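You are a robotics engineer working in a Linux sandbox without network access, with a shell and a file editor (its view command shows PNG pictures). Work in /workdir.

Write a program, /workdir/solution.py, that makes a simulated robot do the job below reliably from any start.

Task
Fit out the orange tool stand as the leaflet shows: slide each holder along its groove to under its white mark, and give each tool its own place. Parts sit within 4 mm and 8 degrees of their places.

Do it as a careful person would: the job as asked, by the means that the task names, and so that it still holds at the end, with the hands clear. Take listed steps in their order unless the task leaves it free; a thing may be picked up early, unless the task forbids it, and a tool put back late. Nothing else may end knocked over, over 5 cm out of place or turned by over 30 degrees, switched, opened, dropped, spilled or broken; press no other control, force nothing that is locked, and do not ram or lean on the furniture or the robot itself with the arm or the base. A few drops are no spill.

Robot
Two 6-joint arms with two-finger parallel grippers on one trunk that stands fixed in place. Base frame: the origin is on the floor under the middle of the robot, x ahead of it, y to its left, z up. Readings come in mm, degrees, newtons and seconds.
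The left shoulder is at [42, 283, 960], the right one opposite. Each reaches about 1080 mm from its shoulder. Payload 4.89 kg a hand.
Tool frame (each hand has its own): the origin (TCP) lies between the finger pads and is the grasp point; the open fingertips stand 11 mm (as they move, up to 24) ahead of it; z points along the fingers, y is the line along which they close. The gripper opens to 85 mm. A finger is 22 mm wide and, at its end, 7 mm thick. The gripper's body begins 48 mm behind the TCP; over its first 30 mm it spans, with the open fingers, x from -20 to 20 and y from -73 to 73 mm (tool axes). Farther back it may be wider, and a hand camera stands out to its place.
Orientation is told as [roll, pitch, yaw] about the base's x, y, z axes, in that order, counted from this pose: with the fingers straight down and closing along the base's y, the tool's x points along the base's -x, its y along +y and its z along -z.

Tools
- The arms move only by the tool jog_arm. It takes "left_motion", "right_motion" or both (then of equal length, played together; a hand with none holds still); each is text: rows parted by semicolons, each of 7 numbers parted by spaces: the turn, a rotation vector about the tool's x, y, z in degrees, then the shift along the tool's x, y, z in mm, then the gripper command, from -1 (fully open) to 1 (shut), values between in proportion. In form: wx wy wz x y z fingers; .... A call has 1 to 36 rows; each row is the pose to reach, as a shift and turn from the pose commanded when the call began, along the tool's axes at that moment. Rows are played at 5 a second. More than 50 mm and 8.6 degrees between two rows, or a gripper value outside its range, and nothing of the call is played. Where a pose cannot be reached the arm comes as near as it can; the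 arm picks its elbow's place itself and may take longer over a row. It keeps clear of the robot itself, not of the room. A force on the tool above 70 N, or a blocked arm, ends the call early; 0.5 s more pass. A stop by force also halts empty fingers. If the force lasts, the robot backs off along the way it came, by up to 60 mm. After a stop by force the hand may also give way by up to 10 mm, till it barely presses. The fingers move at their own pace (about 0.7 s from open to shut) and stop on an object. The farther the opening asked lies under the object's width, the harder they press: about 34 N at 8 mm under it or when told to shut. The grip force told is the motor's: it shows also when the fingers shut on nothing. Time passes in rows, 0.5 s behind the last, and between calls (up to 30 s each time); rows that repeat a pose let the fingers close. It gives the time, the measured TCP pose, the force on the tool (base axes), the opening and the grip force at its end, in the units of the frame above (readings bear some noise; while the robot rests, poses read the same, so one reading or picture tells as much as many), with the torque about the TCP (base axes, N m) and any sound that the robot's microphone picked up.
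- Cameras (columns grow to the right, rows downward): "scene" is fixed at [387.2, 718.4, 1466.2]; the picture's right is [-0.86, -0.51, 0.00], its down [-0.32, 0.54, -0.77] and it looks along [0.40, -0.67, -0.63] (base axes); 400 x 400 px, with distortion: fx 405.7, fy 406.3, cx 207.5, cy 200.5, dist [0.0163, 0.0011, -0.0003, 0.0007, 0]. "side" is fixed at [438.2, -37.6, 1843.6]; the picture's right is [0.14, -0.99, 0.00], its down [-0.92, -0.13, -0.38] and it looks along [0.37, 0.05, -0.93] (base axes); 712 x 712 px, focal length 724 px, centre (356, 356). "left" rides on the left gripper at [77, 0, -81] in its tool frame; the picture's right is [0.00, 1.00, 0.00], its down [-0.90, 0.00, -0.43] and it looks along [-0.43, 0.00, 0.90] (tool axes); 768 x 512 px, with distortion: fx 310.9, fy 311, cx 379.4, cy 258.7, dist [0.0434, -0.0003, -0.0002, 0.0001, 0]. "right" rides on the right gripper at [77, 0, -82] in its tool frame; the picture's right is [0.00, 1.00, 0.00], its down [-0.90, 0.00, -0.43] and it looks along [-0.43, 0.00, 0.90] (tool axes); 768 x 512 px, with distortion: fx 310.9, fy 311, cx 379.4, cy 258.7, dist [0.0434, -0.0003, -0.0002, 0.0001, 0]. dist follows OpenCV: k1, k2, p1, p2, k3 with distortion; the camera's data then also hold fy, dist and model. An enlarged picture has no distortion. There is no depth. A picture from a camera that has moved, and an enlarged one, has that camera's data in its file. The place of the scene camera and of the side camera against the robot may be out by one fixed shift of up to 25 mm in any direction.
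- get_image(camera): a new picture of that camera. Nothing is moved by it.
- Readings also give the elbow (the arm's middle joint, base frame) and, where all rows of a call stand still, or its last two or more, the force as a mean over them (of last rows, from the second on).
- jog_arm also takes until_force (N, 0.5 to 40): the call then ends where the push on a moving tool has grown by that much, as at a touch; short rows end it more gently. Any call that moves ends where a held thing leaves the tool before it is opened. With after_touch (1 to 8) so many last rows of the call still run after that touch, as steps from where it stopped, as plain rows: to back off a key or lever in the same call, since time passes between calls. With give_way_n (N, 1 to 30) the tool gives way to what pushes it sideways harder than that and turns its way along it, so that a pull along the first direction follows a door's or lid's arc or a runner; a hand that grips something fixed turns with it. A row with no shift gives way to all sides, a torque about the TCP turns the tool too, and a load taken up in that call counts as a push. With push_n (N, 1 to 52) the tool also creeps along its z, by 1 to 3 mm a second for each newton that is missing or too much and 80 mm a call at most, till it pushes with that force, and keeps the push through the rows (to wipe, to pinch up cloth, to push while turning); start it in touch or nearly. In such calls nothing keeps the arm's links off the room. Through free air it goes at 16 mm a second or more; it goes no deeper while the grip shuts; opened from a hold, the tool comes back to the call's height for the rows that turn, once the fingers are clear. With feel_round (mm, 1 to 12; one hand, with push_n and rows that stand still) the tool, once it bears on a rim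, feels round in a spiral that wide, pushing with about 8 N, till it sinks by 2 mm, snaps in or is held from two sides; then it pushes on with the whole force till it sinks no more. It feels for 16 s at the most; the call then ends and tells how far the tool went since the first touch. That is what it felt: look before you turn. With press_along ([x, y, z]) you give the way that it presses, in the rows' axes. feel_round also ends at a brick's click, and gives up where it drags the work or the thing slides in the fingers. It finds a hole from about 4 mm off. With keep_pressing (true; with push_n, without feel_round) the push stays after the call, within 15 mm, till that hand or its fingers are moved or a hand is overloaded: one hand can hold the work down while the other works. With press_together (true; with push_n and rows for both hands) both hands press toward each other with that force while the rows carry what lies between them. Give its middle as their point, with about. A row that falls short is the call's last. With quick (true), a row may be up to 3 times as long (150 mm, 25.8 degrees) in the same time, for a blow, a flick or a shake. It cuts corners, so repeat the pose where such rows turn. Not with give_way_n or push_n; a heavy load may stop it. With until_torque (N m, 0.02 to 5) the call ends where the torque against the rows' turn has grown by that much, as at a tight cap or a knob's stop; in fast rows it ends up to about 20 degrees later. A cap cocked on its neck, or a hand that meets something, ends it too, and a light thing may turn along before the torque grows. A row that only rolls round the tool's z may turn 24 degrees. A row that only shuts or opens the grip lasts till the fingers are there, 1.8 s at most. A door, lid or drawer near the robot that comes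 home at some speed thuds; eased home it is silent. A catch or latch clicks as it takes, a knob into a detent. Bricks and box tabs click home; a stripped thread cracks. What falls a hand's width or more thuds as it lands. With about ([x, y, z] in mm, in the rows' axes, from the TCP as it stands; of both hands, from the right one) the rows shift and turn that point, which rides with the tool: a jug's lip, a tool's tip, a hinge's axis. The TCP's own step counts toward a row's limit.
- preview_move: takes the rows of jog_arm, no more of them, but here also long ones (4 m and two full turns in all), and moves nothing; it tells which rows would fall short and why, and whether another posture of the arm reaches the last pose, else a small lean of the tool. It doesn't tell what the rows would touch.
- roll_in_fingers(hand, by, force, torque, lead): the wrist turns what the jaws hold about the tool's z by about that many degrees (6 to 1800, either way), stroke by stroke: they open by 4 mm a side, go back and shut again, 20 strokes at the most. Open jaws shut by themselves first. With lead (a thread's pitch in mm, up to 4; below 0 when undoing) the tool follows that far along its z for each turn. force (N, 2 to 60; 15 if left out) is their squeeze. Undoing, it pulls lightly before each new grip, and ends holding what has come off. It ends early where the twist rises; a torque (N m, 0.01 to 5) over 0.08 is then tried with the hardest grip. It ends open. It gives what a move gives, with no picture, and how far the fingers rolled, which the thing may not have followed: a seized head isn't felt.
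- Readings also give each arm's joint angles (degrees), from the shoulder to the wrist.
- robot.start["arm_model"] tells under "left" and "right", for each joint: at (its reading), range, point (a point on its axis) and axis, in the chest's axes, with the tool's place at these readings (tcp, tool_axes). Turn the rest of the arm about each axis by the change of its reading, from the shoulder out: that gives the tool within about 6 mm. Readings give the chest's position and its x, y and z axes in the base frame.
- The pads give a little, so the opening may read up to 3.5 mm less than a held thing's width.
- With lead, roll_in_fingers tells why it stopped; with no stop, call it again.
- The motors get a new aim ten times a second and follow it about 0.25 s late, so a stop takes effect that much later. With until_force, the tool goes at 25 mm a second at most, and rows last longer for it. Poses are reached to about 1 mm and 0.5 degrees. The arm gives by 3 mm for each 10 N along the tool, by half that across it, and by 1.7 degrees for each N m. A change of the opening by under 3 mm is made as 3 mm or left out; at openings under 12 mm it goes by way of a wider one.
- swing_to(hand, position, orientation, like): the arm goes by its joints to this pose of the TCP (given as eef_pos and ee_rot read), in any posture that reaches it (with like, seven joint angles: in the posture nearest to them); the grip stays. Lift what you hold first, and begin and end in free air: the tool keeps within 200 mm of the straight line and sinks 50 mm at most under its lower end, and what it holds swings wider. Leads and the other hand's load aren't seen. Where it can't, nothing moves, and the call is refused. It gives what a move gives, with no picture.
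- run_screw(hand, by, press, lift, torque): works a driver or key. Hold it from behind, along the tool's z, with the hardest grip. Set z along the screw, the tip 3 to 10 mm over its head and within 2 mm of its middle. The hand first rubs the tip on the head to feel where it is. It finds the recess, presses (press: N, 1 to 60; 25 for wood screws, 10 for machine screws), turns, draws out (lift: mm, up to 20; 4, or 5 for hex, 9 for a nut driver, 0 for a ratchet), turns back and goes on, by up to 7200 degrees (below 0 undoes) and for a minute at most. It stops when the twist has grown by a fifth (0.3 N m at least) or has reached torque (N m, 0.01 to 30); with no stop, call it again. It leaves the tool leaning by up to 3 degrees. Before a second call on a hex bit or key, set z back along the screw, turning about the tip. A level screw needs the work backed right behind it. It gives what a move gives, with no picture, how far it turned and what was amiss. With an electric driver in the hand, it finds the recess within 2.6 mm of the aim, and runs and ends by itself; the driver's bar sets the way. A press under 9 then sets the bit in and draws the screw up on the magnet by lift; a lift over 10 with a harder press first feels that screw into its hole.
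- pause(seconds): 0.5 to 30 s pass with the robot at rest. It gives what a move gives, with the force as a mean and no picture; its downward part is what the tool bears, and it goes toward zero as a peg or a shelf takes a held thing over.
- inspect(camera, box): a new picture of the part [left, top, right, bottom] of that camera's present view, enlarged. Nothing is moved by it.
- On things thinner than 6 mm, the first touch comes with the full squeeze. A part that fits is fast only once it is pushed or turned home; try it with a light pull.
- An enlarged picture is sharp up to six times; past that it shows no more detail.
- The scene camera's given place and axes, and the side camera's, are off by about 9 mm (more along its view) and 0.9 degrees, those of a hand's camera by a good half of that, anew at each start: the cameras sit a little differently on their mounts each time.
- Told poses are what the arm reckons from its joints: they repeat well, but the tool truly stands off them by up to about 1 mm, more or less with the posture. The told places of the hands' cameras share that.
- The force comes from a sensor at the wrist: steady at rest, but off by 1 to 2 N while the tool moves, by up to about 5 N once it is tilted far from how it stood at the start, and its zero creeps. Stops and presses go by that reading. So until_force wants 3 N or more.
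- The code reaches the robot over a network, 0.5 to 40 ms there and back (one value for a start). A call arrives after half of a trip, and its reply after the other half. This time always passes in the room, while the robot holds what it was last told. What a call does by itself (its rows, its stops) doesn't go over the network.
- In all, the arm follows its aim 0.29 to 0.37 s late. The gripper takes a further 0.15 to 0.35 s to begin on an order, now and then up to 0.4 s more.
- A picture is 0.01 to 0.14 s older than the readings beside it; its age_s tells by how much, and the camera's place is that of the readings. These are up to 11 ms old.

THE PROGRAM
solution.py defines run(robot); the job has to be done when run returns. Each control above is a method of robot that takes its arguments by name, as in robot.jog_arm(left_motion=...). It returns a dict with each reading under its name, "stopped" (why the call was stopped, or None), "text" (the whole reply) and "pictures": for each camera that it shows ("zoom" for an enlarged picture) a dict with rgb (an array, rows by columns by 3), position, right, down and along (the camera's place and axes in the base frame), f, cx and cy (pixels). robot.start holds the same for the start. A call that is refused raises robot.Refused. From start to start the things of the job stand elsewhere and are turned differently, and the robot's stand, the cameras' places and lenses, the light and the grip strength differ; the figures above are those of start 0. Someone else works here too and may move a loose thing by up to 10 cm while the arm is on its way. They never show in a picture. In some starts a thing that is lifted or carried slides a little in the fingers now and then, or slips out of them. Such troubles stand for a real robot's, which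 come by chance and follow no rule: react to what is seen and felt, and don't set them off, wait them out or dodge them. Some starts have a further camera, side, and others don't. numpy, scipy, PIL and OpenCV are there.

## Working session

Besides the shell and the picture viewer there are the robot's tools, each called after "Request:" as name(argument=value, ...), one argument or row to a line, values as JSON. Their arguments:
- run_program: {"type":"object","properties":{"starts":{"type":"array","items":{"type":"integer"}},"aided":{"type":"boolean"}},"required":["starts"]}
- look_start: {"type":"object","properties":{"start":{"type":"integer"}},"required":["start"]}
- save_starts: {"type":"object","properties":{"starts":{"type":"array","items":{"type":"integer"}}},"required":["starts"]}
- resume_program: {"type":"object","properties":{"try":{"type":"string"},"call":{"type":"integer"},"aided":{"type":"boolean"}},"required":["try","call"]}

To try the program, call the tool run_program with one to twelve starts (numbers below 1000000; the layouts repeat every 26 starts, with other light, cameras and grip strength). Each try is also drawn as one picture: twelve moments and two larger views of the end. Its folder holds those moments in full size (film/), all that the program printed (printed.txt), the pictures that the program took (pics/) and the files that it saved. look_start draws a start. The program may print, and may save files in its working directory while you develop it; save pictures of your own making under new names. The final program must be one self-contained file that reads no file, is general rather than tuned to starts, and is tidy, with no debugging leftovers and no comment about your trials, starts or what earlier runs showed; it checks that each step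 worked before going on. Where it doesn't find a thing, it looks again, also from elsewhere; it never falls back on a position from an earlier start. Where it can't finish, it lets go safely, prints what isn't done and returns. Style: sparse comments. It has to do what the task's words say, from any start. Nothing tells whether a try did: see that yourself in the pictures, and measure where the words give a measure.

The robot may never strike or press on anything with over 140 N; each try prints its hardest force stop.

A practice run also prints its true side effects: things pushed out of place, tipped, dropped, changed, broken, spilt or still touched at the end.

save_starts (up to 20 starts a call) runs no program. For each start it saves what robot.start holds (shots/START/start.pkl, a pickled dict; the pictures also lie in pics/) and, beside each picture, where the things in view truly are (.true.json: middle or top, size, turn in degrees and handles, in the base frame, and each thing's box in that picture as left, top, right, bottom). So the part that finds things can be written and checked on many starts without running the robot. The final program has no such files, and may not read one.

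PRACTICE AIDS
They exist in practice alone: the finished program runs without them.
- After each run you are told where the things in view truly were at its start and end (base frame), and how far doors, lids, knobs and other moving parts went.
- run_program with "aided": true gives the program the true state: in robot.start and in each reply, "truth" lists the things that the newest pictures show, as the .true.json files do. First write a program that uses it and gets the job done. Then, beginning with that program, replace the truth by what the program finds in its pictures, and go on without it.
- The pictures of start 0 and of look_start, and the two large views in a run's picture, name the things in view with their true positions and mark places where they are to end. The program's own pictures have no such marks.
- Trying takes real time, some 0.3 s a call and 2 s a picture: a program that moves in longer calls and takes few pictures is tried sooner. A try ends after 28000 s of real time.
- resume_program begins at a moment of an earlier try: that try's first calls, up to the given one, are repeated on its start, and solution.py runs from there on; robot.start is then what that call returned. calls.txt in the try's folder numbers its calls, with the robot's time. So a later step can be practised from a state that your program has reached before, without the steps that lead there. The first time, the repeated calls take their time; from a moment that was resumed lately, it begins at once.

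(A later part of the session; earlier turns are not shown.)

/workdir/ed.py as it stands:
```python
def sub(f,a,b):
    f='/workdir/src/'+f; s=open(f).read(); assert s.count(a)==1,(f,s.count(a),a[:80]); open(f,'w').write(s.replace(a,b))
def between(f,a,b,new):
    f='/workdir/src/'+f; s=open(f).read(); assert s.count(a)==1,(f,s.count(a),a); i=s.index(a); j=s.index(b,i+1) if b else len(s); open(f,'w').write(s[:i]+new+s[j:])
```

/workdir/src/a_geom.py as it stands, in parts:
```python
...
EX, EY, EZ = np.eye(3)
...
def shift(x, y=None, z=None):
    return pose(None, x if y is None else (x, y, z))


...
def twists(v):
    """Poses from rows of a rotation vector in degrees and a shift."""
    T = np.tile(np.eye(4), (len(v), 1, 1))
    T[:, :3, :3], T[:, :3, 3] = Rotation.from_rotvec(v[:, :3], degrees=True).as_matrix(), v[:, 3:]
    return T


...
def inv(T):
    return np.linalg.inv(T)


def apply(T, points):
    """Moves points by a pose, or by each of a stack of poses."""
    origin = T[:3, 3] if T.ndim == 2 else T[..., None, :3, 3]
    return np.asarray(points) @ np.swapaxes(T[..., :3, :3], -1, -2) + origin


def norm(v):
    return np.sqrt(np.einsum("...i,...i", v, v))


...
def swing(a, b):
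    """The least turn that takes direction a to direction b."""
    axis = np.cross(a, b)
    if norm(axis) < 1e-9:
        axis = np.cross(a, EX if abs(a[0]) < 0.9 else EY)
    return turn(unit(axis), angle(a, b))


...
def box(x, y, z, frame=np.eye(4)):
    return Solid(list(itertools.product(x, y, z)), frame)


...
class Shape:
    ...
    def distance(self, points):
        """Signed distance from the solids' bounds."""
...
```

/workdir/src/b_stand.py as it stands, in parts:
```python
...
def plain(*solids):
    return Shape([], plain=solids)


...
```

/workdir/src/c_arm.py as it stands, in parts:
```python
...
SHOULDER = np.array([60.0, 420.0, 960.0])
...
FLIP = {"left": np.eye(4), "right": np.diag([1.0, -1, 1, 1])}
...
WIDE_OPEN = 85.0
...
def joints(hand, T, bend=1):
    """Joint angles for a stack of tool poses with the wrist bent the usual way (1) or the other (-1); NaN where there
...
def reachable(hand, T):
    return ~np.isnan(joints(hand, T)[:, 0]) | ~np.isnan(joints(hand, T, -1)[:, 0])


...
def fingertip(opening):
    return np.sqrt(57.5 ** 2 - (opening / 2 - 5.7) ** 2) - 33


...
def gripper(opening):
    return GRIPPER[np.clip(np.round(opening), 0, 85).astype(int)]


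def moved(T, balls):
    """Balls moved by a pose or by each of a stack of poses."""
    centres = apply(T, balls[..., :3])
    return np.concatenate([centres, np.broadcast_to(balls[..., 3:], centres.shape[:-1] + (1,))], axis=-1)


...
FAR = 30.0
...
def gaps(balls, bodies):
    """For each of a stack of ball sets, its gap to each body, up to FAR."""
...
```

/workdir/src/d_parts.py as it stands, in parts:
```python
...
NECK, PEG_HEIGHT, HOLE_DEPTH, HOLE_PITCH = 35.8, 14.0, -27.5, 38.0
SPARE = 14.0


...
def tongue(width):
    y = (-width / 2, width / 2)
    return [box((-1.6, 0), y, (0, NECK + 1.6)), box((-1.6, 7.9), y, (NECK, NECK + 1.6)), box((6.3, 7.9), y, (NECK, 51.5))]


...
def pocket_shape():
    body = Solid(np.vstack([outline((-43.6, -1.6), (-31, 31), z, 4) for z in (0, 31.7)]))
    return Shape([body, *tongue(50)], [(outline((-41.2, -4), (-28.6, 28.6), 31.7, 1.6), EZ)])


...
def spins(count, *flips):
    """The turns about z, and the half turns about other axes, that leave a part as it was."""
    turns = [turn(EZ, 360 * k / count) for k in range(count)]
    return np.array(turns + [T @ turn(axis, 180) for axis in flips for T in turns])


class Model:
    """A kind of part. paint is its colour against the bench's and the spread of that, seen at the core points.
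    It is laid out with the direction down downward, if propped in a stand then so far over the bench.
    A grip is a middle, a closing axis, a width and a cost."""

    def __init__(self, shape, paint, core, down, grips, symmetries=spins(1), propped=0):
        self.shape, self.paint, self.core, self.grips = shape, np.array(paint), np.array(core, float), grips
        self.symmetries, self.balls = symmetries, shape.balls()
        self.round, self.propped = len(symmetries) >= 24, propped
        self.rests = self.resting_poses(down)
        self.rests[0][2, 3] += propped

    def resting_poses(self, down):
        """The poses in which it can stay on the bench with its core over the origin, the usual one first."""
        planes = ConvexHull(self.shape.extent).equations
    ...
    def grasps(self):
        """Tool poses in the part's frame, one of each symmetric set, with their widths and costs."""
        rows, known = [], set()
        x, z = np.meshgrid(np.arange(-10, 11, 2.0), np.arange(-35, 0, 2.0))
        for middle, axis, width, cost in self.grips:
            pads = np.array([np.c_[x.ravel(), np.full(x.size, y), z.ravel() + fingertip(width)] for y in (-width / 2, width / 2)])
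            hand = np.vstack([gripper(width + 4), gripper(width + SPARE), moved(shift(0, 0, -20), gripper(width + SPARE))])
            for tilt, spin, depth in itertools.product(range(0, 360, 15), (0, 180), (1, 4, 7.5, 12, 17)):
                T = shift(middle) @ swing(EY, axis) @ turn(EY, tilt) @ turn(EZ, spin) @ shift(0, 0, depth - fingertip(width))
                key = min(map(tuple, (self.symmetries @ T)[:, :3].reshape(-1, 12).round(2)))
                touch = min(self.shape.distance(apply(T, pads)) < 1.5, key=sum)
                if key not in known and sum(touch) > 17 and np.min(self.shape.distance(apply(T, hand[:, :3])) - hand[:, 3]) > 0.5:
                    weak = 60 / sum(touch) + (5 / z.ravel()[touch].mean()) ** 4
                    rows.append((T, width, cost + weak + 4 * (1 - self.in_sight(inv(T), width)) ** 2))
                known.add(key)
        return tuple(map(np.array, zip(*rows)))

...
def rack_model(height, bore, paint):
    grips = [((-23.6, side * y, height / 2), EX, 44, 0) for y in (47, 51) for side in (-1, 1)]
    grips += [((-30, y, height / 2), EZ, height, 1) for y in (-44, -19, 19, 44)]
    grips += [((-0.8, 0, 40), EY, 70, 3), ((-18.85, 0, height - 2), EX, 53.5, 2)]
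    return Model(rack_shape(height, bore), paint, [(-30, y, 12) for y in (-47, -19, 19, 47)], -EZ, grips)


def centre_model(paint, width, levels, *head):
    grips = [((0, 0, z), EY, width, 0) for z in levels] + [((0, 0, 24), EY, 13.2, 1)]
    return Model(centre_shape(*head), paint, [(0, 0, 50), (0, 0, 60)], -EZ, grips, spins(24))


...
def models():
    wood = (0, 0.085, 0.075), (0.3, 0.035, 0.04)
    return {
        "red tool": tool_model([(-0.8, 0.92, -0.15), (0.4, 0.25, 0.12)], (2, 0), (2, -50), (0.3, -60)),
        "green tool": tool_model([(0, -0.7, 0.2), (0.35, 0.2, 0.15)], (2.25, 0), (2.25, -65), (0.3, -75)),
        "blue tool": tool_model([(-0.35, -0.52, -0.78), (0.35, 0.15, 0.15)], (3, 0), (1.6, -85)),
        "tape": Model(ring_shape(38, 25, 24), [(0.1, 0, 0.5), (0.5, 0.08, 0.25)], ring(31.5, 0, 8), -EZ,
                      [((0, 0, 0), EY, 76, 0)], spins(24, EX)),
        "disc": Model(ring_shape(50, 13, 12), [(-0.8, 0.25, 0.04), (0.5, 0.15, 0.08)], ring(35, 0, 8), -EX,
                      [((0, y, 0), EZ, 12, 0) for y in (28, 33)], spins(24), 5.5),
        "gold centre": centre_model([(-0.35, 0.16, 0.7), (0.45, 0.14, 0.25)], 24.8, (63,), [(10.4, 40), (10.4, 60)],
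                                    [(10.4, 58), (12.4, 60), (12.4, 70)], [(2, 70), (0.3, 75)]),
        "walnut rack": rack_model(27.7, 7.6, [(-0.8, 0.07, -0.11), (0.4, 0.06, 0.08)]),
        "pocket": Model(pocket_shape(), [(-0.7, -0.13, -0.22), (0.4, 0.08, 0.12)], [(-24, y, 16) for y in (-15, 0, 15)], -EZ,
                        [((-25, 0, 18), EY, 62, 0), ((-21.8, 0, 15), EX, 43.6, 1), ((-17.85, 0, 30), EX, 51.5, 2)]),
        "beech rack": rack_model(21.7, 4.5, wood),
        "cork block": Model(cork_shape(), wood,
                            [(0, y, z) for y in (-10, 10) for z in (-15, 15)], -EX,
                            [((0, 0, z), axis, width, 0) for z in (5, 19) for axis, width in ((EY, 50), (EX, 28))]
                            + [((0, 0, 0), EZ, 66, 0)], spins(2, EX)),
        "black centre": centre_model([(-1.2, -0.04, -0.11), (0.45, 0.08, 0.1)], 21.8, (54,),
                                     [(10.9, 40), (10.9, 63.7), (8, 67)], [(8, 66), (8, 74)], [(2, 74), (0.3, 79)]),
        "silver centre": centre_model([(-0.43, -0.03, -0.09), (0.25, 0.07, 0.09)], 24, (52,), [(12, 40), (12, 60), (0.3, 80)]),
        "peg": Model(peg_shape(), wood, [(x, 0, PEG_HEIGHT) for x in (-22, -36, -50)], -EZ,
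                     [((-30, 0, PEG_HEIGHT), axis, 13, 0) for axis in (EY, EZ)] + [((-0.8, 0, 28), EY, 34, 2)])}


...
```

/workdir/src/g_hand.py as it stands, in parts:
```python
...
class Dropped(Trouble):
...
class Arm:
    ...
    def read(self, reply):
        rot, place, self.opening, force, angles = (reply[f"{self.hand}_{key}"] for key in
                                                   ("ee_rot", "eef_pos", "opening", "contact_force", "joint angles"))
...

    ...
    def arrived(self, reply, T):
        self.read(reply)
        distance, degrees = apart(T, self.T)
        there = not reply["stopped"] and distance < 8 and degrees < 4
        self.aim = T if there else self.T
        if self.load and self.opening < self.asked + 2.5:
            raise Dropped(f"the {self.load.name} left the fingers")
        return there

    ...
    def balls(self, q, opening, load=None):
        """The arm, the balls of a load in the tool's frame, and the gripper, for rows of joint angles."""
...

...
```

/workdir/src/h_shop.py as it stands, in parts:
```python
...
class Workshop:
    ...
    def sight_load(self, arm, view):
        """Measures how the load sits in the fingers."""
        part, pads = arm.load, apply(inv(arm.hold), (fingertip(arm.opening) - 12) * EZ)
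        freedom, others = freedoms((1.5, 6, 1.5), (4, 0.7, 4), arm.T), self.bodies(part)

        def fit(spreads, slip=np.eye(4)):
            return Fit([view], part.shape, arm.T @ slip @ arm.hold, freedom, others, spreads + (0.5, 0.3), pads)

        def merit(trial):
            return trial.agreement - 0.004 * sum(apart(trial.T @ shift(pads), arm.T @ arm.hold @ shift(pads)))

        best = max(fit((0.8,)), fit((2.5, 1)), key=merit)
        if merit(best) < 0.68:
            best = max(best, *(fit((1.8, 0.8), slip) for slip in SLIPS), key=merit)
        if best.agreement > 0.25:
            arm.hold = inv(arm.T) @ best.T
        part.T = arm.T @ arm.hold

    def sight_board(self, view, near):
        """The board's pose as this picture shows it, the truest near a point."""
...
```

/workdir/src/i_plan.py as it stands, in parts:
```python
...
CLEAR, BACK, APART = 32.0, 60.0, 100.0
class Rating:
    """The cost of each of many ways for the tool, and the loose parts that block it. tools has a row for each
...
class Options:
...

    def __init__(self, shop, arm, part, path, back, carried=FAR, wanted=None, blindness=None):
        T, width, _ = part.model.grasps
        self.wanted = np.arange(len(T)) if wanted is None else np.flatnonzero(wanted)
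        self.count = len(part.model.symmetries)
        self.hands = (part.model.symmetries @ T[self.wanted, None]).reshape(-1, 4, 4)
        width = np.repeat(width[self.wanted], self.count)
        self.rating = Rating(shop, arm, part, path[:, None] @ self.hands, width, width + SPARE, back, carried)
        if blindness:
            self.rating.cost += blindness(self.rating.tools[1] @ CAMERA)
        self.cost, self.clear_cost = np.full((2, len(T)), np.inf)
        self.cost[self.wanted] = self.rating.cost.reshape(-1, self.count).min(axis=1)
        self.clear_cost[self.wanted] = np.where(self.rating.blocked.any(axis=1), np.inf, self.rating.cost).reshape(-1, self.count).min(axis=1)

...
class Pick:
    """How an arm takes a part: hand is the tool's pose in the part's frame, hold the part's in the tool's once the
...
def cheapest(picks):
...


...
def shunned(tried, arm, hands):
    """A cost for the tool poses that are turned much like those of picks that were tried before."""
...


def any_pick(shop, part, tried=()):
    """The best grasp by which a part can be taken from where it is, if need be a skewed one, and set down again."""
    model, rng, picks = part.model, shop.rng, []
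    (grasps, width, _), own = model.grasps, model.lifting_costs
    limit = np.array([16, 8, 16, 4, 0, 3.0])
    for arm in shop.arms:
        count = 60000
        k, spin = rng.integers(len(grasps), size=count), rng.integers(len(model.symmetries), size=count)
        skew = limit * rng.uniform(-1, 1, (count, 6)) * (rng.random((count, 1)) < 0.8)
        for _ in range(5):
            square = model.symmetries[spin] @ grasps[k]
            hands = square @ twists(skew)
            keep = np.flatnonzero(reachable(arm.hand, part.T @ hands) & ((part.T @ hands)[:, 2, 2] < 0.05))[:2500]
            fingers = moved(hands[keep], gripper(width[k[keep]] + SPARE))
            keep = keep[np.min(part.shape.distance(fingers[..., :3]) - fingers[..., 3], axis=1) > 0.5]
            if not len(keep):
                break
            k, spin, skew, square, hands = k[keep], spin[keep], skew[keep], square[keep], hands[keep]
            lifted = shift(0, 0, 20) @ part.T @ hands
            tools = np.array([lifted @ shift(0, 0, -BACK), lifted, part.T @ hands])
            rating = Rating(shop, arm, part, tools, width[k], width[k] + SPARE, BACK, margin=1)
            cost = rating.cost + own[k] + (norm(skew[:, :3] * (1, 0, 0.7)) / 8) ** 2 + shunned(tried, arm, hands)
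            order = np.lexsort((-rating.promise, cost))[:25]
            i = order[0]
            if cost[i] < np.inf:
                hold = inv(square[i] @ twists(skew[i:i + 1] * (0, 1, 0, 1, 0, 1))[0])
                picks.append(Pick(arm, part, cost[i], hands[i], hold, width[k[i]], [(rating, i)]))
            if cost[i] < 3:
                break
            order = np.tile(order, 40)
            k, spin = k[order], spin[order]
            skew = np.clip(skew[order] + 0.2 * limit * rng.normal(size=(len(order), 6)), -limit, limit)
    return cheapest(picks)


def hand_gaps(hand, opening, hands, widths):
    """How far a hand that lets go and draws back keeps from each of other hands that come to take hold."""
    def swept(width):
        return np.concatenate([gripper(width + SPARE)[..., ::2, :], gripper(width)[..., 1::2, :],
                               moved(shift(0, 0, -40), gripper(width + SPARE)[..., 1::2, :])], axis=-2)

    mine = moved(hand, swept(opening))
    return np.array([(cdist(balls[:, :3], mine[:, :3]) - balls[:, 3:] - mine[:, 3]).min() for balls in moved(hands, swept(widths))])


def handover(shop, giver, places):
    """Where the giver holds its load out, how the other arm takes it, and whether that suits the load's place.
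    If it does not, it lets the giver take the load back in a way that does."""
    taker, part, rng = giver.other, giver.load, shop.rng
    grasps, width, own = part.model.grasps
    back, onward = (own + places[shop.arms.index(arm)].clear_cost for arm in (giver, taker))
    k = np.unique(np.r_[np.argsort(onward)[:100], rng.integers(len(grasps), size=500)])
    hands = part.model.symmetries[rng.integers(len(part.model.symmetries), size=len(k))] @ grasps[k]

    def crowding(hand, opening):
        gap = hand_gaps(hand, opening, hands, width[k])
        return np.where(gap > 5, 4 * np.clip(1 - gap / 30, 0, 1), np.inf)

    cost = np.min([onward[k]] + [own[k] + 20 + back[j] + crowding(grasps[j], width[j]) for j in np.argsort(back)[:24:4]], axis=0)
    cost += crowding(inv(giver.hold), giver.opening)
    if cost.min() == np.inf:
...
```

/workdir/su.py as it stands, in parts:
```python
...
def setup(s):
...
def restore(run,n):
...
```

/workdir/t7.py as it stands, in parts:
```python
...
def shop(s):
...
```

View /tmp/m.png

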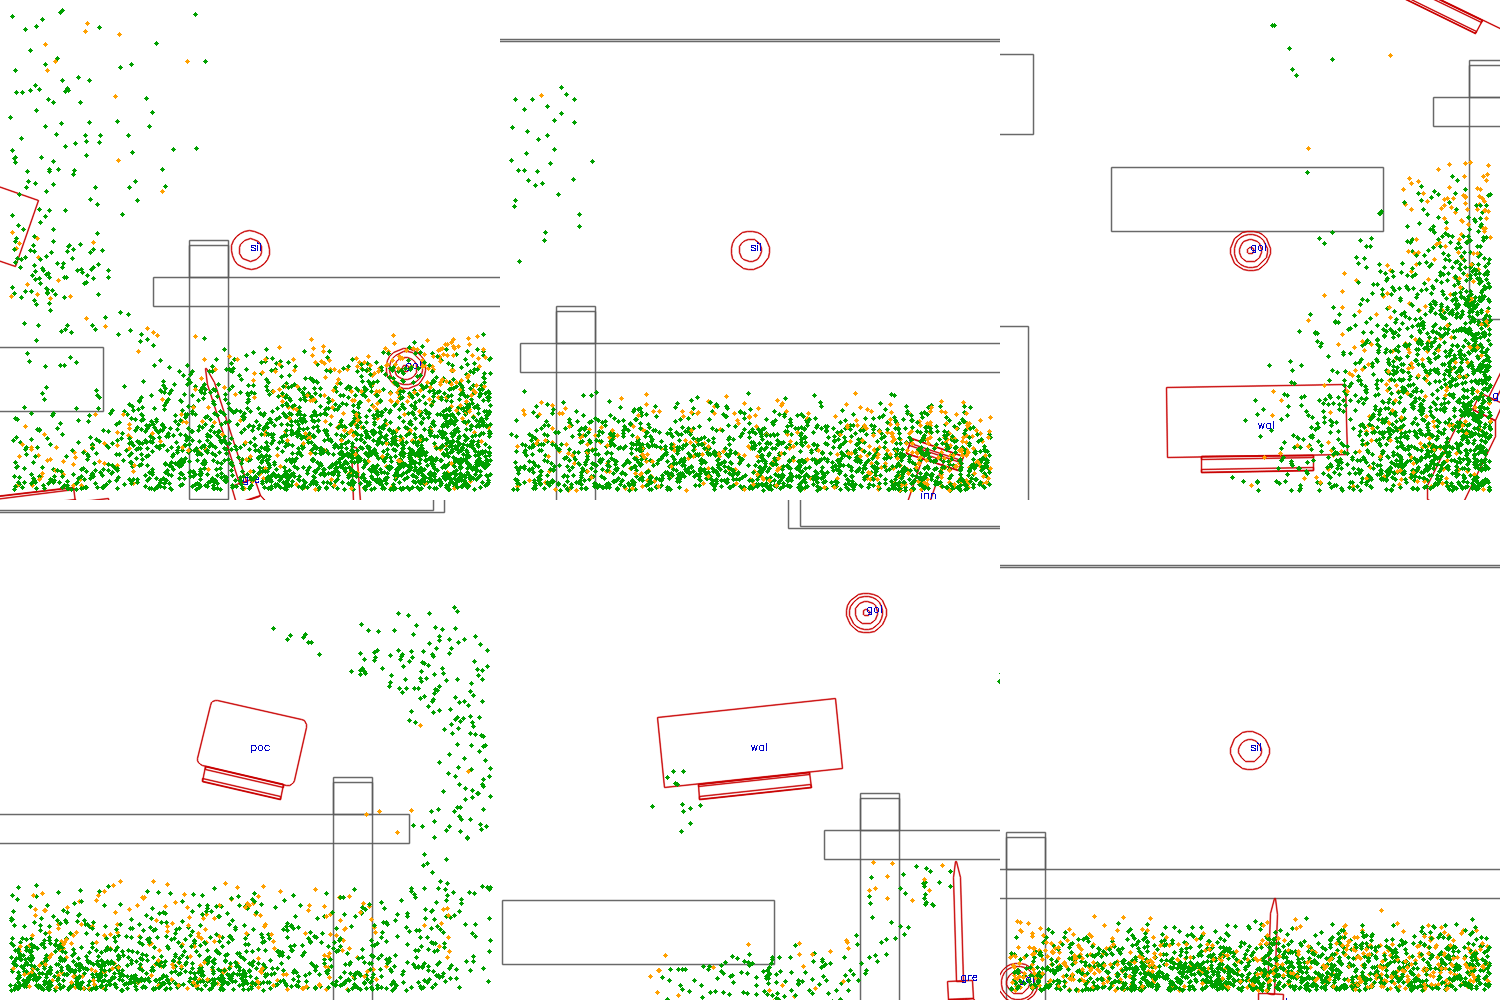

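```bash
cd /workdir && cat > t33.py <<'E'
exec(open('/workdir/t23.py').read().split("def best")[0])
def best(w,part,arm,bend,middle,axis,width,lim,off,span,spare=8,seed=1):
    fixed=list(w.fixed.values())
    def hands(x):
        x=x.T; n=len(x); Z=np.zeros(n)
        tw=lambda *c: twists(np.stack(c,axis=1))
        return part.T@tw(Z,Z,x[:,0],Z,Z,Z)@shift(middle)@swing(EY,axis)@tw(Z,x[:,1],Z,Z,Z,Z)@tw(Z,Z,180*(x[:,2]>0),Z,Z,Z)@tw(x[:,3],Z,x[:,4],x[:,5],x[:,7],x[:,6]-fingertip(width)), np.minimum(width+spare+2*abs(x[:,7])+x[:,8],85)
    def f(x):
        T,o=hands(x); q=joints(arm.hand,T,bend); ok=~np.isnan(q[:,0])
        wr=(FLIP[arm.hand]@T)[:,:3,3]-242*(FLIP[arm.hand]@T)[:,:3,2]-SHOULDER
        c=200+norm(wr)/10
        if ok.any():
            b=arm.balls(q[ok],o[ok]); g=gaps(b,fixed).min(axis=1)
            own=(part.shape.distance(apply(inv(part.T),b[:,54:,:3]))-b[:,54:,3]).min(axis=1)
            c[ok]=-np.minimum(g,own*6)
        return c
    r=de(f,[(-180,180) if part.model.round else (0,1e-6),(-180,180),(-1,1),(-lim,lim),(-lim,lim),(-span,span),(1,14),(-off,off),(0,10)],vectorized=True,updating='deferred',popsize=30,maxiter=200,polish=False,seed=seed,tol=0,mutation=(0.3,0.8),strategy='randtobest1bin',recombination=0.9)
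    T,o=hands(r.x[:,None]); q=joints(arm.hand,T,bend); lim=''
    if r.fun<150:
        b=arm.balls(q,o); g=gaps(b[0][:,None],fixed); lim=sorted({fixed[j].name+str(i) for i,j in zip(*np.nonzero(g<g.min()+.5))})[:4]
    return round(-r.fun,1),' '.join(lim),str((inv(w.B)@T)[0,:3,2].round(2)),np.int32(r.x[3:].round()).tolist(),np.int32(q[0]).tolist()
walls=[box((-43.6,-41.2),(-31,31),(0,31.7)),box((-4,-1.6),(-31,31),(0,31.7)),box((-43.6,-1.6),(-31,-28.6),(0,31.7)),box((-43.6,-1.6),(28.6,31),(0,31.7)),box((-43.6,-1.6),(-31,31),(0,4))]
C=[(15,'gold centre','right',[((0,0,63),EY,24.8)]),(9,'silver centre','left',[((0,0,55),EY,24)]),(5,'silver centre','left',[((0,0,55),EY,24)]),
   (24,'walnut rack','right',[((-23.6,y,24),EX,44) for y in (-52,52)]+[((7.1,y,46),EX,1.6) for y in (-30,)]+[((-18.85,-30,26),EX,53.5)]),
   (20,'pocket','right',[((-38,0,28),EY,62),((-21.8,-25,25),EX,43.6)]+[((-36,y,27),EY,2.4) for y in (-29.8,)]+[((-42.4,y,27),EX,2.4) for y in (-14,)])]
for s,name,hand,G in C[int(sys.argv[1])::2]:
    w=setup(s); part=w.parts[name]; arm=getattr(w,hand)
    if name=='pocket': part.shape=plain(*walls,*tongue(50))
    for middle,axis,width in G:
        for lim,off in ((15,.01),(15,12),(25,25)): print(s,middle,width,lim,off,*max(best(w,part,arm,1,middle,axis,width,lim,off,6,6 if width>5 else 10,seed) for seed in (1,2,3)),flush=True)
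E
export OMP_NUM_THREADS=1; python3 t33.py 0 > /tmp/a.txt & python3 t33.py 1; wait; cat /tmp/a.txt
```

```text
9 (0, 0, 55) 24 15 0.01 2.8 board204 board39 board40 posts204 [-0.07 -0.76 -0.65] [-15, 14, -6, 14, 0, 10] [0, 86, 6, 86, 40, -124]
9 (0, 0, 55) 24 15 12 5.7 board205 board39 board40 posts205 [-0.02 -0.77 -0.64] [15, 6, -2, 14, -12, 6] [0, 87, 6, 91, 39, 69]
9 (0, 0, 55) 24 25 25 15.7 board205 clamp post28 posts205 posts218 [-0.   -0.87 -0.5 ] [-7, -25, 6, 13, -25, 5] [-1, 89, 6, 93, 29, 116]
24 (-23.6, -52, 24) 44 15 0.01 -42.1 board17 board18 [-0.22  0.77 -0.6 ] [8, -10, 6, 1, 0, 5] [-9, 92, 6, 122, 40, 116]
24 (-23.6, -52, 24) 44 15 12 -42.1 board17 board18 [-0.25  0.73 -0.64] [10, -3, -6, 1, -6, 8] [-9, 91, 6, 116, 42, 120]
24 (-23.6, -52, 24) 44 25 25 -42.1 board17 board18 [-0.31  0.72 -0.62] [-14, 21, 6, 1, 19, 1] [-9, 91, 6, 111, 40, -38]
24 (-23.6, 52, 24) 44 15 0.01 -7.6 board205 board38 posts207 [-0.04  0.18 -0.98] [-1, 15, 1, 1, 0, 0] [-5, 83, 6, 94, 80, -41]
24 (-23.6, 52, 24) 44 15 12 -7.4 board205 board38 posts207 [ 0.01  0.14 -0.99] [2, 15, 6, 1, -4, 0] [-5, 83, 6, 95, 84, -40]
24 (-23.6, 52, 24) 44 25 25 -7.4 board126 board132 board17 board18 [-0.25  0.3  -0.92] [13, -25, -6, 1, -17, 6] [-9, 82, 9, 89, 67, 91]
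24 (7.1, -30, 46) 1.6 15 0.01 -8.8 board218 board29 board30 board31 [ 0.21  0.2  -0.96] [-13, -15, -1, 1, 0, 8] [1, 83, 6, 106, 90, 116]
24 (7.1, -30, 46) 1.6 15 12 -8.6 board218 board29 board30 board31 [ 0.18  0.23 -0.96] [-12, -15, 6, 1, -3, 7] [1, 83, 6, 106, 88, 116]
24 (7.1, -30, 46) 1.6 25 25 3.2 board217 board28 board29 [ 0.19  0.11 -0.98] [12, 25, 6, 1, 25, 2] [3, 82, 6, 100, 93, -22]
24 (-18.85, -30, 26) 53.5 15 0.01 -42.0 board16 board17 [-0.33  0.74 -0.58] [14, 6, -6, 7, 0, 4] [-11, 92, 6, 111, 36, 123]
24 (-18.85, -30, 26) 53.5 15 12 -42.0 board16 board17 [-0.34  0.74 -0.58] [-15, -15, -4, 1, 2, 9] [-11, 91, 6, 110, 36, -78]
24 (-18.85, -30, 26) 53.5 25 25 -28.5 board31 board32 board51 [ 0.1   0.25 -0.96] [7, -15, 6, 1, 25, 8] [0, 84, 6, 105, 83, -64]
15 (0, 0, 63) 24.8 15 0.01 -0.2 posts39 shelf28 [-0.6   0.23 -0.77] [13, -1, -6, 1, 0, 4] [-1, 86, 6, 107, 52, 131]
15 (0, 0, 63) 24.8 15 12 1.1 posts39 shelf28 [-0.59  0.22 -0.78] [4, 8, 6, 1, 12, 4] [-1, 85, 6, 106, 53, -63]
15 (0, 0, 63) 24.8 25 25 5.8 posts38 posts39 shelf28 [-0.59  0.2  -0.78] [-25, 24, 6, 1, -25, 8] [-1, 84, 6, 104, 53, 102]
5 (0, 0, 55) 24 15 0.01 -7.7 board110 board112 board114 board218 [ 0.1  -0.8  -0.59] [15, 15, 6, 1, 0, 10] [-13, 69, 42, 104, 36, -104]
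5 (0, 0, 55) 24 15 12 6.6 block218 board111 board211 board212 [ 0.19 -0.95 -0.26] [4, 8, -6, 1, 12, 10] [-15, 72, 48, 103, 16, 63]
5 (0, 0, 55) 24 25 25 13.2 bench216 block190 board100 board108 [-0.06 -0.88 -0.48] [-22, 2, 6, 1, -25, 7] [-14, 85, 8, 63, 33, -138]
20 (-38, 0, 28) 62 15 0.01 -10.0 board218 board41 posts51 posts52 [ 0.08  0.25 -0.97] [15, 4, 6, 2, 0, 9] [8, 83, 6, 96, 76, -153]
20 (-38, 0, 28) 62 15 12 -9.3 board218 board41 posts51 posts52 [ 0.07  0.25 -0.97] [15, 6, 6, 2, 3, 8] [8, 83, 6, 96, 76, -151]
20 (-38, 0, 28) 62 25 25 -5.2 board40 board41 posts183 posts218 [ 0.03  0.25 -0.97] [15, 21, 6, 1, 25, 2] [7, 83, 6, 93, 75, -137]
20 (-21.8, -25, 25) 43.6 15 0.01 -10.6 board205 [-0.1   0.73 -0.68] [-15, 15, -6, 8, 0, 10] [2, 87, 6, 88, 43, -66]
20 (-21.8, -25, 25) 43.6 15 12 -4.1 board191 board195 board205 [-0.06  0.75 -0.66] [-13, 15, -6, 3, -12, 8] [2, 88, 6, 91, 41, -66]
20 (-21.8, -25, 25) 43.6 25 25 1.2 board188 posts218 [-0.05  0.73 -0.68] [13, 25, 6, 2, 14, 9] [2, 87, 6, 92, 43, 125]
20 (-36, -29.8, 27) 2.4 15 0.01 -19.0 board217 board51 board52 [ 0.17  0.02 -0.98] [-3, -13, 6, 1, 0, 3] [14, 83, 6, 99, 91, 14]
20 (-36, -29.8, 27) 2.4 15 12 -10.7 board218 board41 posts51 [ 0.1   0.24 -0.97] [15, 15, 2, 7, 12, 10] [10, 84, 6, 98, 77, -140]
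20 (-36, -29.8, 27) 2.4 25 25 -6.5 board218 posts205 posts51 posts52 [ 0.12  0.23 -0.97] [15, 25, 4, 1, 9, 10] [10, 83, 6, 99, 78, -130]
20 (-42.4, -14, 27) 2.4 15 0.01 3.8 board205 posts207 [-0.03  0.69 -0.73] [-11, 15, -6, 8, 0, 7] [2, 87, 6, 93, 46, -63]
20 (-42.4, -14, 27) 2.4 15 12 10.3 board205 posts207 [ 0.03  0.63 -0.78] [-6, 15, -6, 7, -12, 0] [3, 86, 6, 97, 51, -59]
20 (-42.4, -14, 27) 2.4 25 25 17.2 bench117 board41 posts200 posts204 [ 0.08  0.61 -0.79] [3, 24, 6, 2, 25, 0] [3, 86, 6, 101, 53, 131]
```

```bash
cd /workdir && cat > t33.py <<'E'
exec(open('/workdir/t23.py').read().split("def best")[0])
def best(w,part,arm,bend,middle,axis,width,lim,off,span,spare=8,seed=1):
    fixed=list(w.fixed.values())
    def hands(x):
        x=x.T; n=len(x); Z=np.zeros(n)
        tw=lambda *c: twists(np.stack(c,axis=1))
        return part.T@tw(Z,Z,x[:,0],Z,Z,Z)@shift(middle)@swing(EY,axis)@tw(Z,x[:,1],Z,Z,Z,Z)@tw(Z,Z,180*(x[:,2]>0),Z,Z,Z)@tw(x[:,3],Z,x[:,4],Z,Z,Z)@tw(Z,Z,Z,x[:,5],x[:,7],x[:,6]-fingertip(np.minimum(width+2*abs(x[:,7]),85))), np.minimum(width+spare+2*abs(x[:,7])+x[:,8],85)
    def f(x):
        T,o=hands(x); q=joints(arm.hand,T,bend); ok=~np.isnan(q[:,0])
        wr=(FLIP[arm.hand]@T)[:,:3,3]-242*(FLIP[arm.hand]@T)[:,:3,2]-SHOULDER
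        c=200+norm(wr)/10
        if ok.any():
            b=arm.balls(q[ok],o[ok]); g=np.minimum(gaps(b,fixed).min(axis=1),gaps(moved(T[ok],gripper(width)),fixed).min(axis=1)+1)
            own=(part.shape.distance(apply(inv(part.T),b[:,54:,:3]))-b[:,54:,3]).min(axis=1)
            c[ok]=-np.minimum(g,own*5)
        return c
    r=de(f,[(-180,180) if part.model.round else (0,1e-6),(-180,180),(-1,1),(-lim,lim),(-lim,lim),(-span,span),(2,14),(-off,off),(0,10)],vectorized=True,updating='deferred',popsize=30,maxiter=150,polish=False,seed=seed,tol=0,mutation=(0.3,0.8),strategy='randtobest1bin',recombination=0.9)
    T,o=hands(r.x[:,None]); q=joints(arm.hand,T,bend); lim=''
    if r.fun<150:
        b=arm.balls(q,o); g=gaps(b[0][:,None],fixed); lim=sorted({fixed[j].name+str(i) for i,j in zip(*np.nonzero(g<g.min()+.5))})[:3]
    S=(inv(w.B)@T)[0]
    return round(-r.fun,1),' '.join(lim),str(S[:3,2].round(2)),str((S[:3,1]*np.sign(r.x[7])).round(2)),np.int32(r.x[3:].round()).tolist(),np.int32(q[0]).tolist()
walls=[box((-43.6,-41.2),(-31,31),(0,31.7)),box((-4,-1.6),(-31,31),(0,31.7)),box((-43.6,-1.6),(-31,-28.6),(0,31.7)),box((-43.6,-1.6),(28.6,31),(0,31.7)),box((-43.6,-1.6),(-31,31),(0,4))]
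C=[(15,'gold centre','right',[((0,0,66),EY,24.8)]),(9,'silver centre','left',[((0,0,57),EY,24)]),(5,'silver centre','left',[((0,0,57),EY,24)]),
   (24,'walnut rack','right',[((7.1,y,47),EX,1.6) for y in (-30,30)]+[((-44.6,54,25),EX,2)]),
   (20,'pocket','right',[((-42.4,y,27),EX,2.4) for y in (-14,)])]
for s,name,hand,G in C[int(sys.argv[1])::2]:
    w=setup(s); part=w.parts[name]; arm=getattr(w,hand)
    if name=='pocket': part.shape=plain(*walls,*tongue(50))
    for middle,axis,width in G:
        for lim,off in ((15,12),(15,27),(30,36 if width<5 else 27)): print(s,middle,width,lim,off,*max(best(w,part,arm,1,middle,axis,width,lim,off,7,6 if width>5 else 10,seed) for seed in (1,2,3)),flush=True)
E
export OMP_NUM_THREADS=1; python3 t33.py 0 > /tmp/a.txt & python3 t33.py 1; wait; cat /tmp/a.txt
```

```text
9 (0, 0, 57) 24 15 12 7.4 board205 [-0.04 -0.82 -0.58] [ 0.91  0.21 -0.36] [-15, -15, 3, 3, -12, 10] [0, 87, 6, 88, 35, 109]
9 (0, 0, 57) 24 15 27 11.8 board205 posts205 [-0.01 -0.8  -0.6 ] [ 0.9   0.25 -0.36] [-15, -15, -5, 2, -25, 9] [0, 88, 6, 92, 36, 113]
9 (0, 0, 57) 24 30 27 12.5 board189 board205 posts205 [-0.02 -0.8  -0.6 ] [ 0.87  0.28 -0.41] [-15, -19, -5, 2, -24, 9] [0, 88, 6, 91, 36, 116]
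24 (7.1, -30, 47) 1.6 15 12 -8.2 board218 board29 board30 [ 0.23  0.18 -0.96] [0.91 0.32 0.28] [-15, -15, -7, 2, 8, 6] [1, 83, 6, 106, 92, 116]
24 (7.1, -30, 47) 1.6 15 27 -5.3 block116 block54 board218 [ 0.17  0.13 -0.98] [-0.97  0.18 -0.14] [-10, 15, -7, 2, -27, 2] [3, 83, 6, 101, 91, 147]
24 (7.1, -30, 47) 1.6 30 36 4.2 block141 board216 board28 [ 0.51 -0.06 -0.86] [-0.86 -0.1  -0.5 ] [30, 3, 7, 2, 13, 1] [8, 85, 6, 108, 116, -45]
24 (7.1, 30, 47) 1.6 15 12 -6.8 board17 board18 board19 [-0.23  0.4  -0.89] [ 0.96 -0.06 -0.28] [-11, 15, -7, 4, -12, 1] [-8, 83, 6, 92, 62, -46]
24 (7.1, 30, 47) 1.6 15 27 -4.7 board204 board38 posts206 [-0.13  0.33 -0.94] [ 0.98 -0.11 -0.17] [5, 15, 2, 2, 27, 0] [-7, 83, 6, 94, 70, 136]
24 (7.1, 30, 47) 1.6 30 36 5.3 block150 board116 board122 [ 0.52 -0.13 -0.85] [-0.86 -0.09 -0.51] [-30, 6, 7, 2, -14, 0] [7, 75, 27, 116, 119, 135]
24 (-44.6, 54, 25) 2 15 12 -8.1 board18 board38 [-0.18  0.37 -0.91] [-0.98 -0.11  0.15] [8, 3, -7, 2, -12, 5] [-10, 79, 15, 99, 65, 120]
24 (-44.6, 54, 25) 2 15 27 -6.1 board18 board38 posts126 [-0.22  0.33 -0.92] [-0.92 -0.39  0.08] [11, -14, -7, 2, -27, 0] [-10, 80, 14, 94, 66, 102]
24 (-44.6, 54, 25) 2 30 36 -3.7 board19 board20 board21 [ 0.01  0.08 -1.  ] [-0.81 -0.59 -0.06] [-1, -30, -7, 2, -27, 0] [-5, 83, 6, 92, 87, 93]
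15 (0, 0, 66) 24.8 15 12 0.4 posts39 shelf28 [-0.61  0.21 -0.77] [-0.42 -0.9   0.08] [-2, 6, 7, 2, 12, 3] [-1, 85, 6, 106, 52, -59]
15 (0, 0, 66) 24.8 15 27 0.4 posts39 shelf28 [-0.61  0.2  -0.77] [-0.37 -0.93  0.05] [10, -8, -7, 2, -14, 2] [-1, 85, 6, 105, 52, 115]
15 (0, 0, 66) 24.8 30 27 0.4 posts39 shelf28 [-0.61  0.2  -0.77] [-0.35 -0.93  0.04] [-10, -9, 7, 2, 15, 3] [-1, 85, 6, 105, 52, -65]
5 (0, 0, 57) 24 15 12 -10.0 board170 [ 0.01 -0.92 -0.4 ] [-1.   -0.01 -0.  ] [1, 1, 1, 2, -12, 5] [-14, 78, 26, 76, 26, -121]
5 (0, 0, 57) 24 15 27 -6.2 clamp post47 [ 0.01 -0.97 -0.24] [-1.   -0.01 -0.  ] [11, -3, -6, 2, 16, 5] [-15, 85, 13, 53, 20, 42]
5 (0, 0, 57) 24 30 27 -6.2 clamp post47 [ 0.01 -0.97 -0.24] [-1.   -0.01 -0.  ] [5, -1, -4, 4, 16, 7] [-15, 85, 13, 53, 19, 42]
20 (-42.4, -14, 27) 2.4 15 12 11.6 board205 board41 posts207 [ 0.05  0.59 -0.8 ] [ 0.9  -0.37 -0.22] [-5, 15, -7, 4, -12, 1] [3, 86, 6, 98, 53, -58]
20 (-42.4, -14, 27) 2.4 15 27 12.6 bench120 board41 posts203 [ 0.08  0.59 -0.8 ] [ 0.9  -0.39 -0.2 ] [-3, 15, -7, 4, -20, 0] [3, 86, 7, 101, 54, -56]
20 (-42.4, -14, 27) 2.4 30 36 13.9 bench120 board216 board41 [ 0.04  0.59 -0.8 ] [ 0.85 -0.45 -0.28] [-5, 21, -7, 2, -12, 2] [3, 86, 6, 98, 53, -52]
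```

```bash
cd /workdir && cp -r src src_bak_024 && python3 - <<'E'
from ed import *
between('i_plan.py',"def any_pick(","def hand_gaps(",'''def any_pick(shop, part, tried=()):
    """The best grasp by which a part can be taken from where it is and set down again. If need be it is skewed,
    or off to one side so that the fingers draw the part in as they shut."""
    model, rng, picks = part.model, shop.rng, []
    (grasps, width, _), own = model.grasps, model.lifting_costs
    limit = np.array([24, 10, 24, 5, 28, 3.0])

    def refine(arm, k, spin, skew):
        """Rates the grasps and returns variants of the best ones."""
        side = np.minimum(np.abs(skew[:, 4]), (WIDE_OPEN - 8 - width[k]) / 2)
        opened = np.minimum(width[k] + SPARE + 1.8 * side, WIDE_OPEN)
        skewed = np.c_[skew[:, :4], np.sign(skew[:, 4]) * side, skew[:, 5] + fingertip(width[k]) - fingertip(width[k] + 2 * side)]
        square = model.symmetries[spin] @ grasps[k]
        hands = square @ twists(skewed)
        keep = np.flatnonzero(reachable(arm.hand, part.T @ hands) & ((part.T @ hands)[:, 2, 2] < 0.05))[:2500]
        held = square[keep] @ twists(skewed[keep] * (0, 1, 0, 1, 0, 1))
        fingers = np.concatenate([moved(hands[keep], gripper(opened[keep])), moved(held, gripper(width[k[keep]] + 4))], axis=1)
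        free = np.min(model.walls.distance(fingers[..., :3]) - fingers[..., 3], axis=1) > 0.5
        k, spin, skew, side, opened, hands = (values[keep[free]] for values in (k, spin, skew, side, opened, hands))
        if not len(k):
            return None
        lifted = shift(0, 0, 20) @ part.T @ hands
        tools = np.array([lifted @ shift(0, 0, -BACK), lifted, part.T @ hands])
        rating = Rating(shop, arm, part, tools, width[k], opened, BACK, margin=0)
        cost = rating.cost + own[k] + (norm(skew[:, :3] * (1, 0, 0.7)) / 8) ** 2 + side / 3 + shunned(tried, arm, hands)
        order = np.lexsort((-rating.promise, cost))
        i = order[0]
        if cost[i] < np.inf:
            picks.append(Pick(arm, part, cost[i], hands[i], inv(held[free][i]), width[k[i]], [(rating, i)]))
            picks[-1].ready = opened[i]
        firsts = order[np.sort(np.unique((k * 100 + spin)[order], return_index=True)[1])]
        order = np.tile(np.r_[order[:10], firsts[:20]], 40)
        change = limit * rng.normal(size=(len(order), 6)) * rng.choice([0, 0.04, 0.12, 0.4], (len(order), 1), p=[0.04, 0.32, 0.32, 0.32])
        return k[order], spin[order], np.clip(skew[order] + change, -limit, limit)

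    count = 80000
    trials = {arm: (rng.integers(len(grasps), size=count), rng.integers(len(model.symmetries), size=count),
                    limit * rng.uniform(-1, 1, (count, 6)) * rng.choice([0, 0.3, 1], (count, 1))) for arm in shop.arms}
    for rounds in range(30):
        trials = {arm: refine(arm, *trial) for arm, trial in trials.items() if trial}
        if picks and cheapest(picks).cost < 3 + 1.5 * rounds:
            break
    return cheapest(picks)


''')
sub('i_plan.py',"""        self.wanted = np.arange(len(T)) if wanted is None else np.flatnonzero(wanted)
""","""        self.wanted = np.flatnonzero((width > THIN) & wanted)
""")
sub('i_plan.py',"carried=FAR, wanted=None, blindness","carried=FAR, wanted=True, blindness")
sub('i_plan.py',"    k = np.unique(np.r_[np.argsort(onward)[:100], rng.integers(len(grasps), size=500)])\n","    k = np.unique(np.r_[np.argsort(onward)[:100], rng.choice(np.flatnonzero(width > THIN), 500)])\n")
sub('d_parts.py',"SPARE = 14.0\n","SPARE, THIN = 14.0, 6.0\n")
sub('d_parts.py',"""    A grip is a middle, a closing axis, a width and a cost.\"\"\"

    def __init__(self, shape, paint, core, down, grips, symmetries=spins(1), propped=0):
""","""    A grip is a middle, a closing axis, a width and a cost. walls is the shape of a hollow part as fingers meet it.\"\"\"

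    def __init__(self, shape, paint, core, down, grips, symmetries=spins(1), propped=0, walls=None):
""")
sub('d_parts.py',"self.symmetries, self.balls = symmetries, shape.balls()","self.symmetries, self.balls, self.walls = symmetries, shape.balls(), walls or shape")
sub('d_parts.py',"touch = min(self.shape.distance(","touch = min(self.walls.distance(")
sub('d_parts.py',"and np.min(self.shape.distance(apply(T, hand","and np.min(self.walls.distance(apply(T, hand")
sub('d_parts.py',"""    grips += [((-0.8, 0, 40), EY, 70, 3), ((-18.85, 0, height - 2), EX, 53.5, 2)]
""","""    grips += [((-0.8, 0, 40), EY, 70, 3), ((-18.85, 0, height - 2), EX, 53.5, 2)]
    grips += [((7.1, y, 47), EX, 1.6, 8) for y in (-30, 0, 30)]
""")
between('d_parts.py','''        "pocket": Model(''','''        "beech rack"''','''        "pocket": pocket_model([(-0.7, -0.13, -0.22), (0.4, 0.08, 0.12)]),
''')
sub('d_parts.py',"def centre_model(",'''def pocket_model(paint):
    sides = [box((x, x + 2.4), (-31, 31), (0, 31.7)) for x in (-43.6, -4)] + [box((-43.6, -1.6), (y, y + 2.4), (0, 31.7)) for y in (-31, 28.6)]
    grips = [((-25, 0, 18), EY, 62, 0), ((-21.8, 0, 15), EX, 43.6, 1), ((-17.85, 0, 30), EX, 51.5, 2)]
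    grips += [((-42.4, y, 27), EX, 2.4, 6) for y in (-14, 0, 14)] + [((-25, y, 27), EY, 2.4, 6) for y in (-29.8, 29.8)]
    return Model(pocket_shape(), paint, [(-24, y, 16) for y in (-15, 0, 15)], -EZ, grips,
                 walls=plain(*sides, *tongue(50), box((-43.6, -1.6), (-31, 31), (0, 4))))


def centre_model(''')
sub('d_parts.py','''24, (52,), [(12, 40)''','''24, (50, 56), [(12, 40)''')
sub('g_hand.py',"if self.load and self.opening < self.asked + 2.5:","if self.load and self.pick.width > THIN and self.opening < self.asked + 2.5:")
sub('h_shop.py',"""            arm.hold = inv(arm.T) @ best.T
""","""            arm.hold = inv(arm.T) @ best.T
        elif arm.pick.width < THIN:
            raise Dropped(f"the {part.name} is not in the fingers")
""")
E
cat > t34.py <<'E'
exec(open('/workdir/su.py').read())
for s,name in ((9,'silver centre'),(20,'pocket'),(24,'walnut rack'),(15,'gold centre'),(5,'silver centre'),(0,'walnut rack'),(0,'red tool'))[int(sys.argv[1])::2]:
    w=setup(s); part=w.parts[name]; part.model.grasps
    for _ in range(3):
        t=time.time(); p=any_pick(w,part)
        print(s,name,len(part.model.grasps[0]),f'{time.time()-t:.1f}s',p and (p.arm.hand,round(p.cost,1),p.width,round(p.ready),(inv(w.B)@part.T@p.hand)[:3,2].round(2).tolist(),six(p.hold@p.hand).round().tolist(),[b.name for b in p.blockers]),flush=True)
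E
export OMP_NUM_THREADS=1; python3 t34.py 0 > /tmp/a.txt & python3 t34.py 1; wait; cat /tmp/a.txt
```

```text
20 pocket 752 27.0s ('right', np.float64(28.3), np.float64(2.4), 67, [0.06, 0.83, -0.55], [-7.0, -0.0, 25.0, 0.0, -28.0, 0.0], [])
20 pocket 752 19.2s ('right', np.float64(27.6), np.float64(2.4), 67, [0.06, 0.84, -0.54], [8.0, 0.0, 25.0, 0.0, 28.0, 0.0], [])
20 pocket 752 30.6s ('right', np.float64(29.1), np.float64(2.4), 67, [0.06, 0.84, -0.54], [8.0, 0.0, 25.0, -0.0, 28.0, 0.0], [])
15 gold centre 190 10.0s None
15 gold centre 190 10.4s None
15 gold centre 190 10.0s None
0 walnut rack 1144 2.8s ('left', np.float64(0.9), np.float64(44.0), 58, [0.22, 0.45, -0.87], [0.0, -0.0, 0.0, 0.0, 0.0, -0.0], [])
0 walnut rack 1144 2.6s ('right', np.float64(0.9), np.float64(44.0), 58, [0.22, 0.45, -0.87], [0.0, -0.0, 0.0, 0.0, 0.0, -0.0], [])
0 walnut rack 1144 2.6s ('left', np.float64(0.9), np.float64(44.0), 58, [0.22, 0.45, -0.87], [0.0, -0.0, 0.0, 0.0, 0.0, -0.0], [])
9 silver centre 303 18.2s None
9 silver centre 303 18.2s None
9 silver centre 303 19.9s None
24 walnut rack 1144 9.9s ('right', np.float64(38.3), np.float64(1.6), 57, [0.25, 0.02, -0.97], [15.0, -0.0, 21.0, 0.0, 23.0, -0.0], [])
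24 walnut rack 1144 10.3s None
24 walnut rack 1144 9.9s None
5 silver centre 303 11.1s None
5 silver centre 303 11.7s None
5 silver centre 303 11.4s None
0 red tool 212 2.5s ('left', np.float64(1.6), np.float64(24.6), 39, [-0.0, 0.0, -1.0], [0.0, 0.0, 0.0, 0.0, 0.0, 0.0], [])
0 red tool 212 2.3s ('left', np.float64(1.6), np.float64(24.6), 39, [-0.0, 0.0, -1.0], [0.0, 0.0, 0.0, 0.0, 0.0, 0.0], [])
0 red tool 212 2.3s ('left', np.float64(1.6), np.float64(24.6), 39, [-0.0, 0.0, -1.0], [0.0, 0.0, 0.0, 0.0, 0.0, 0.0], [])
```

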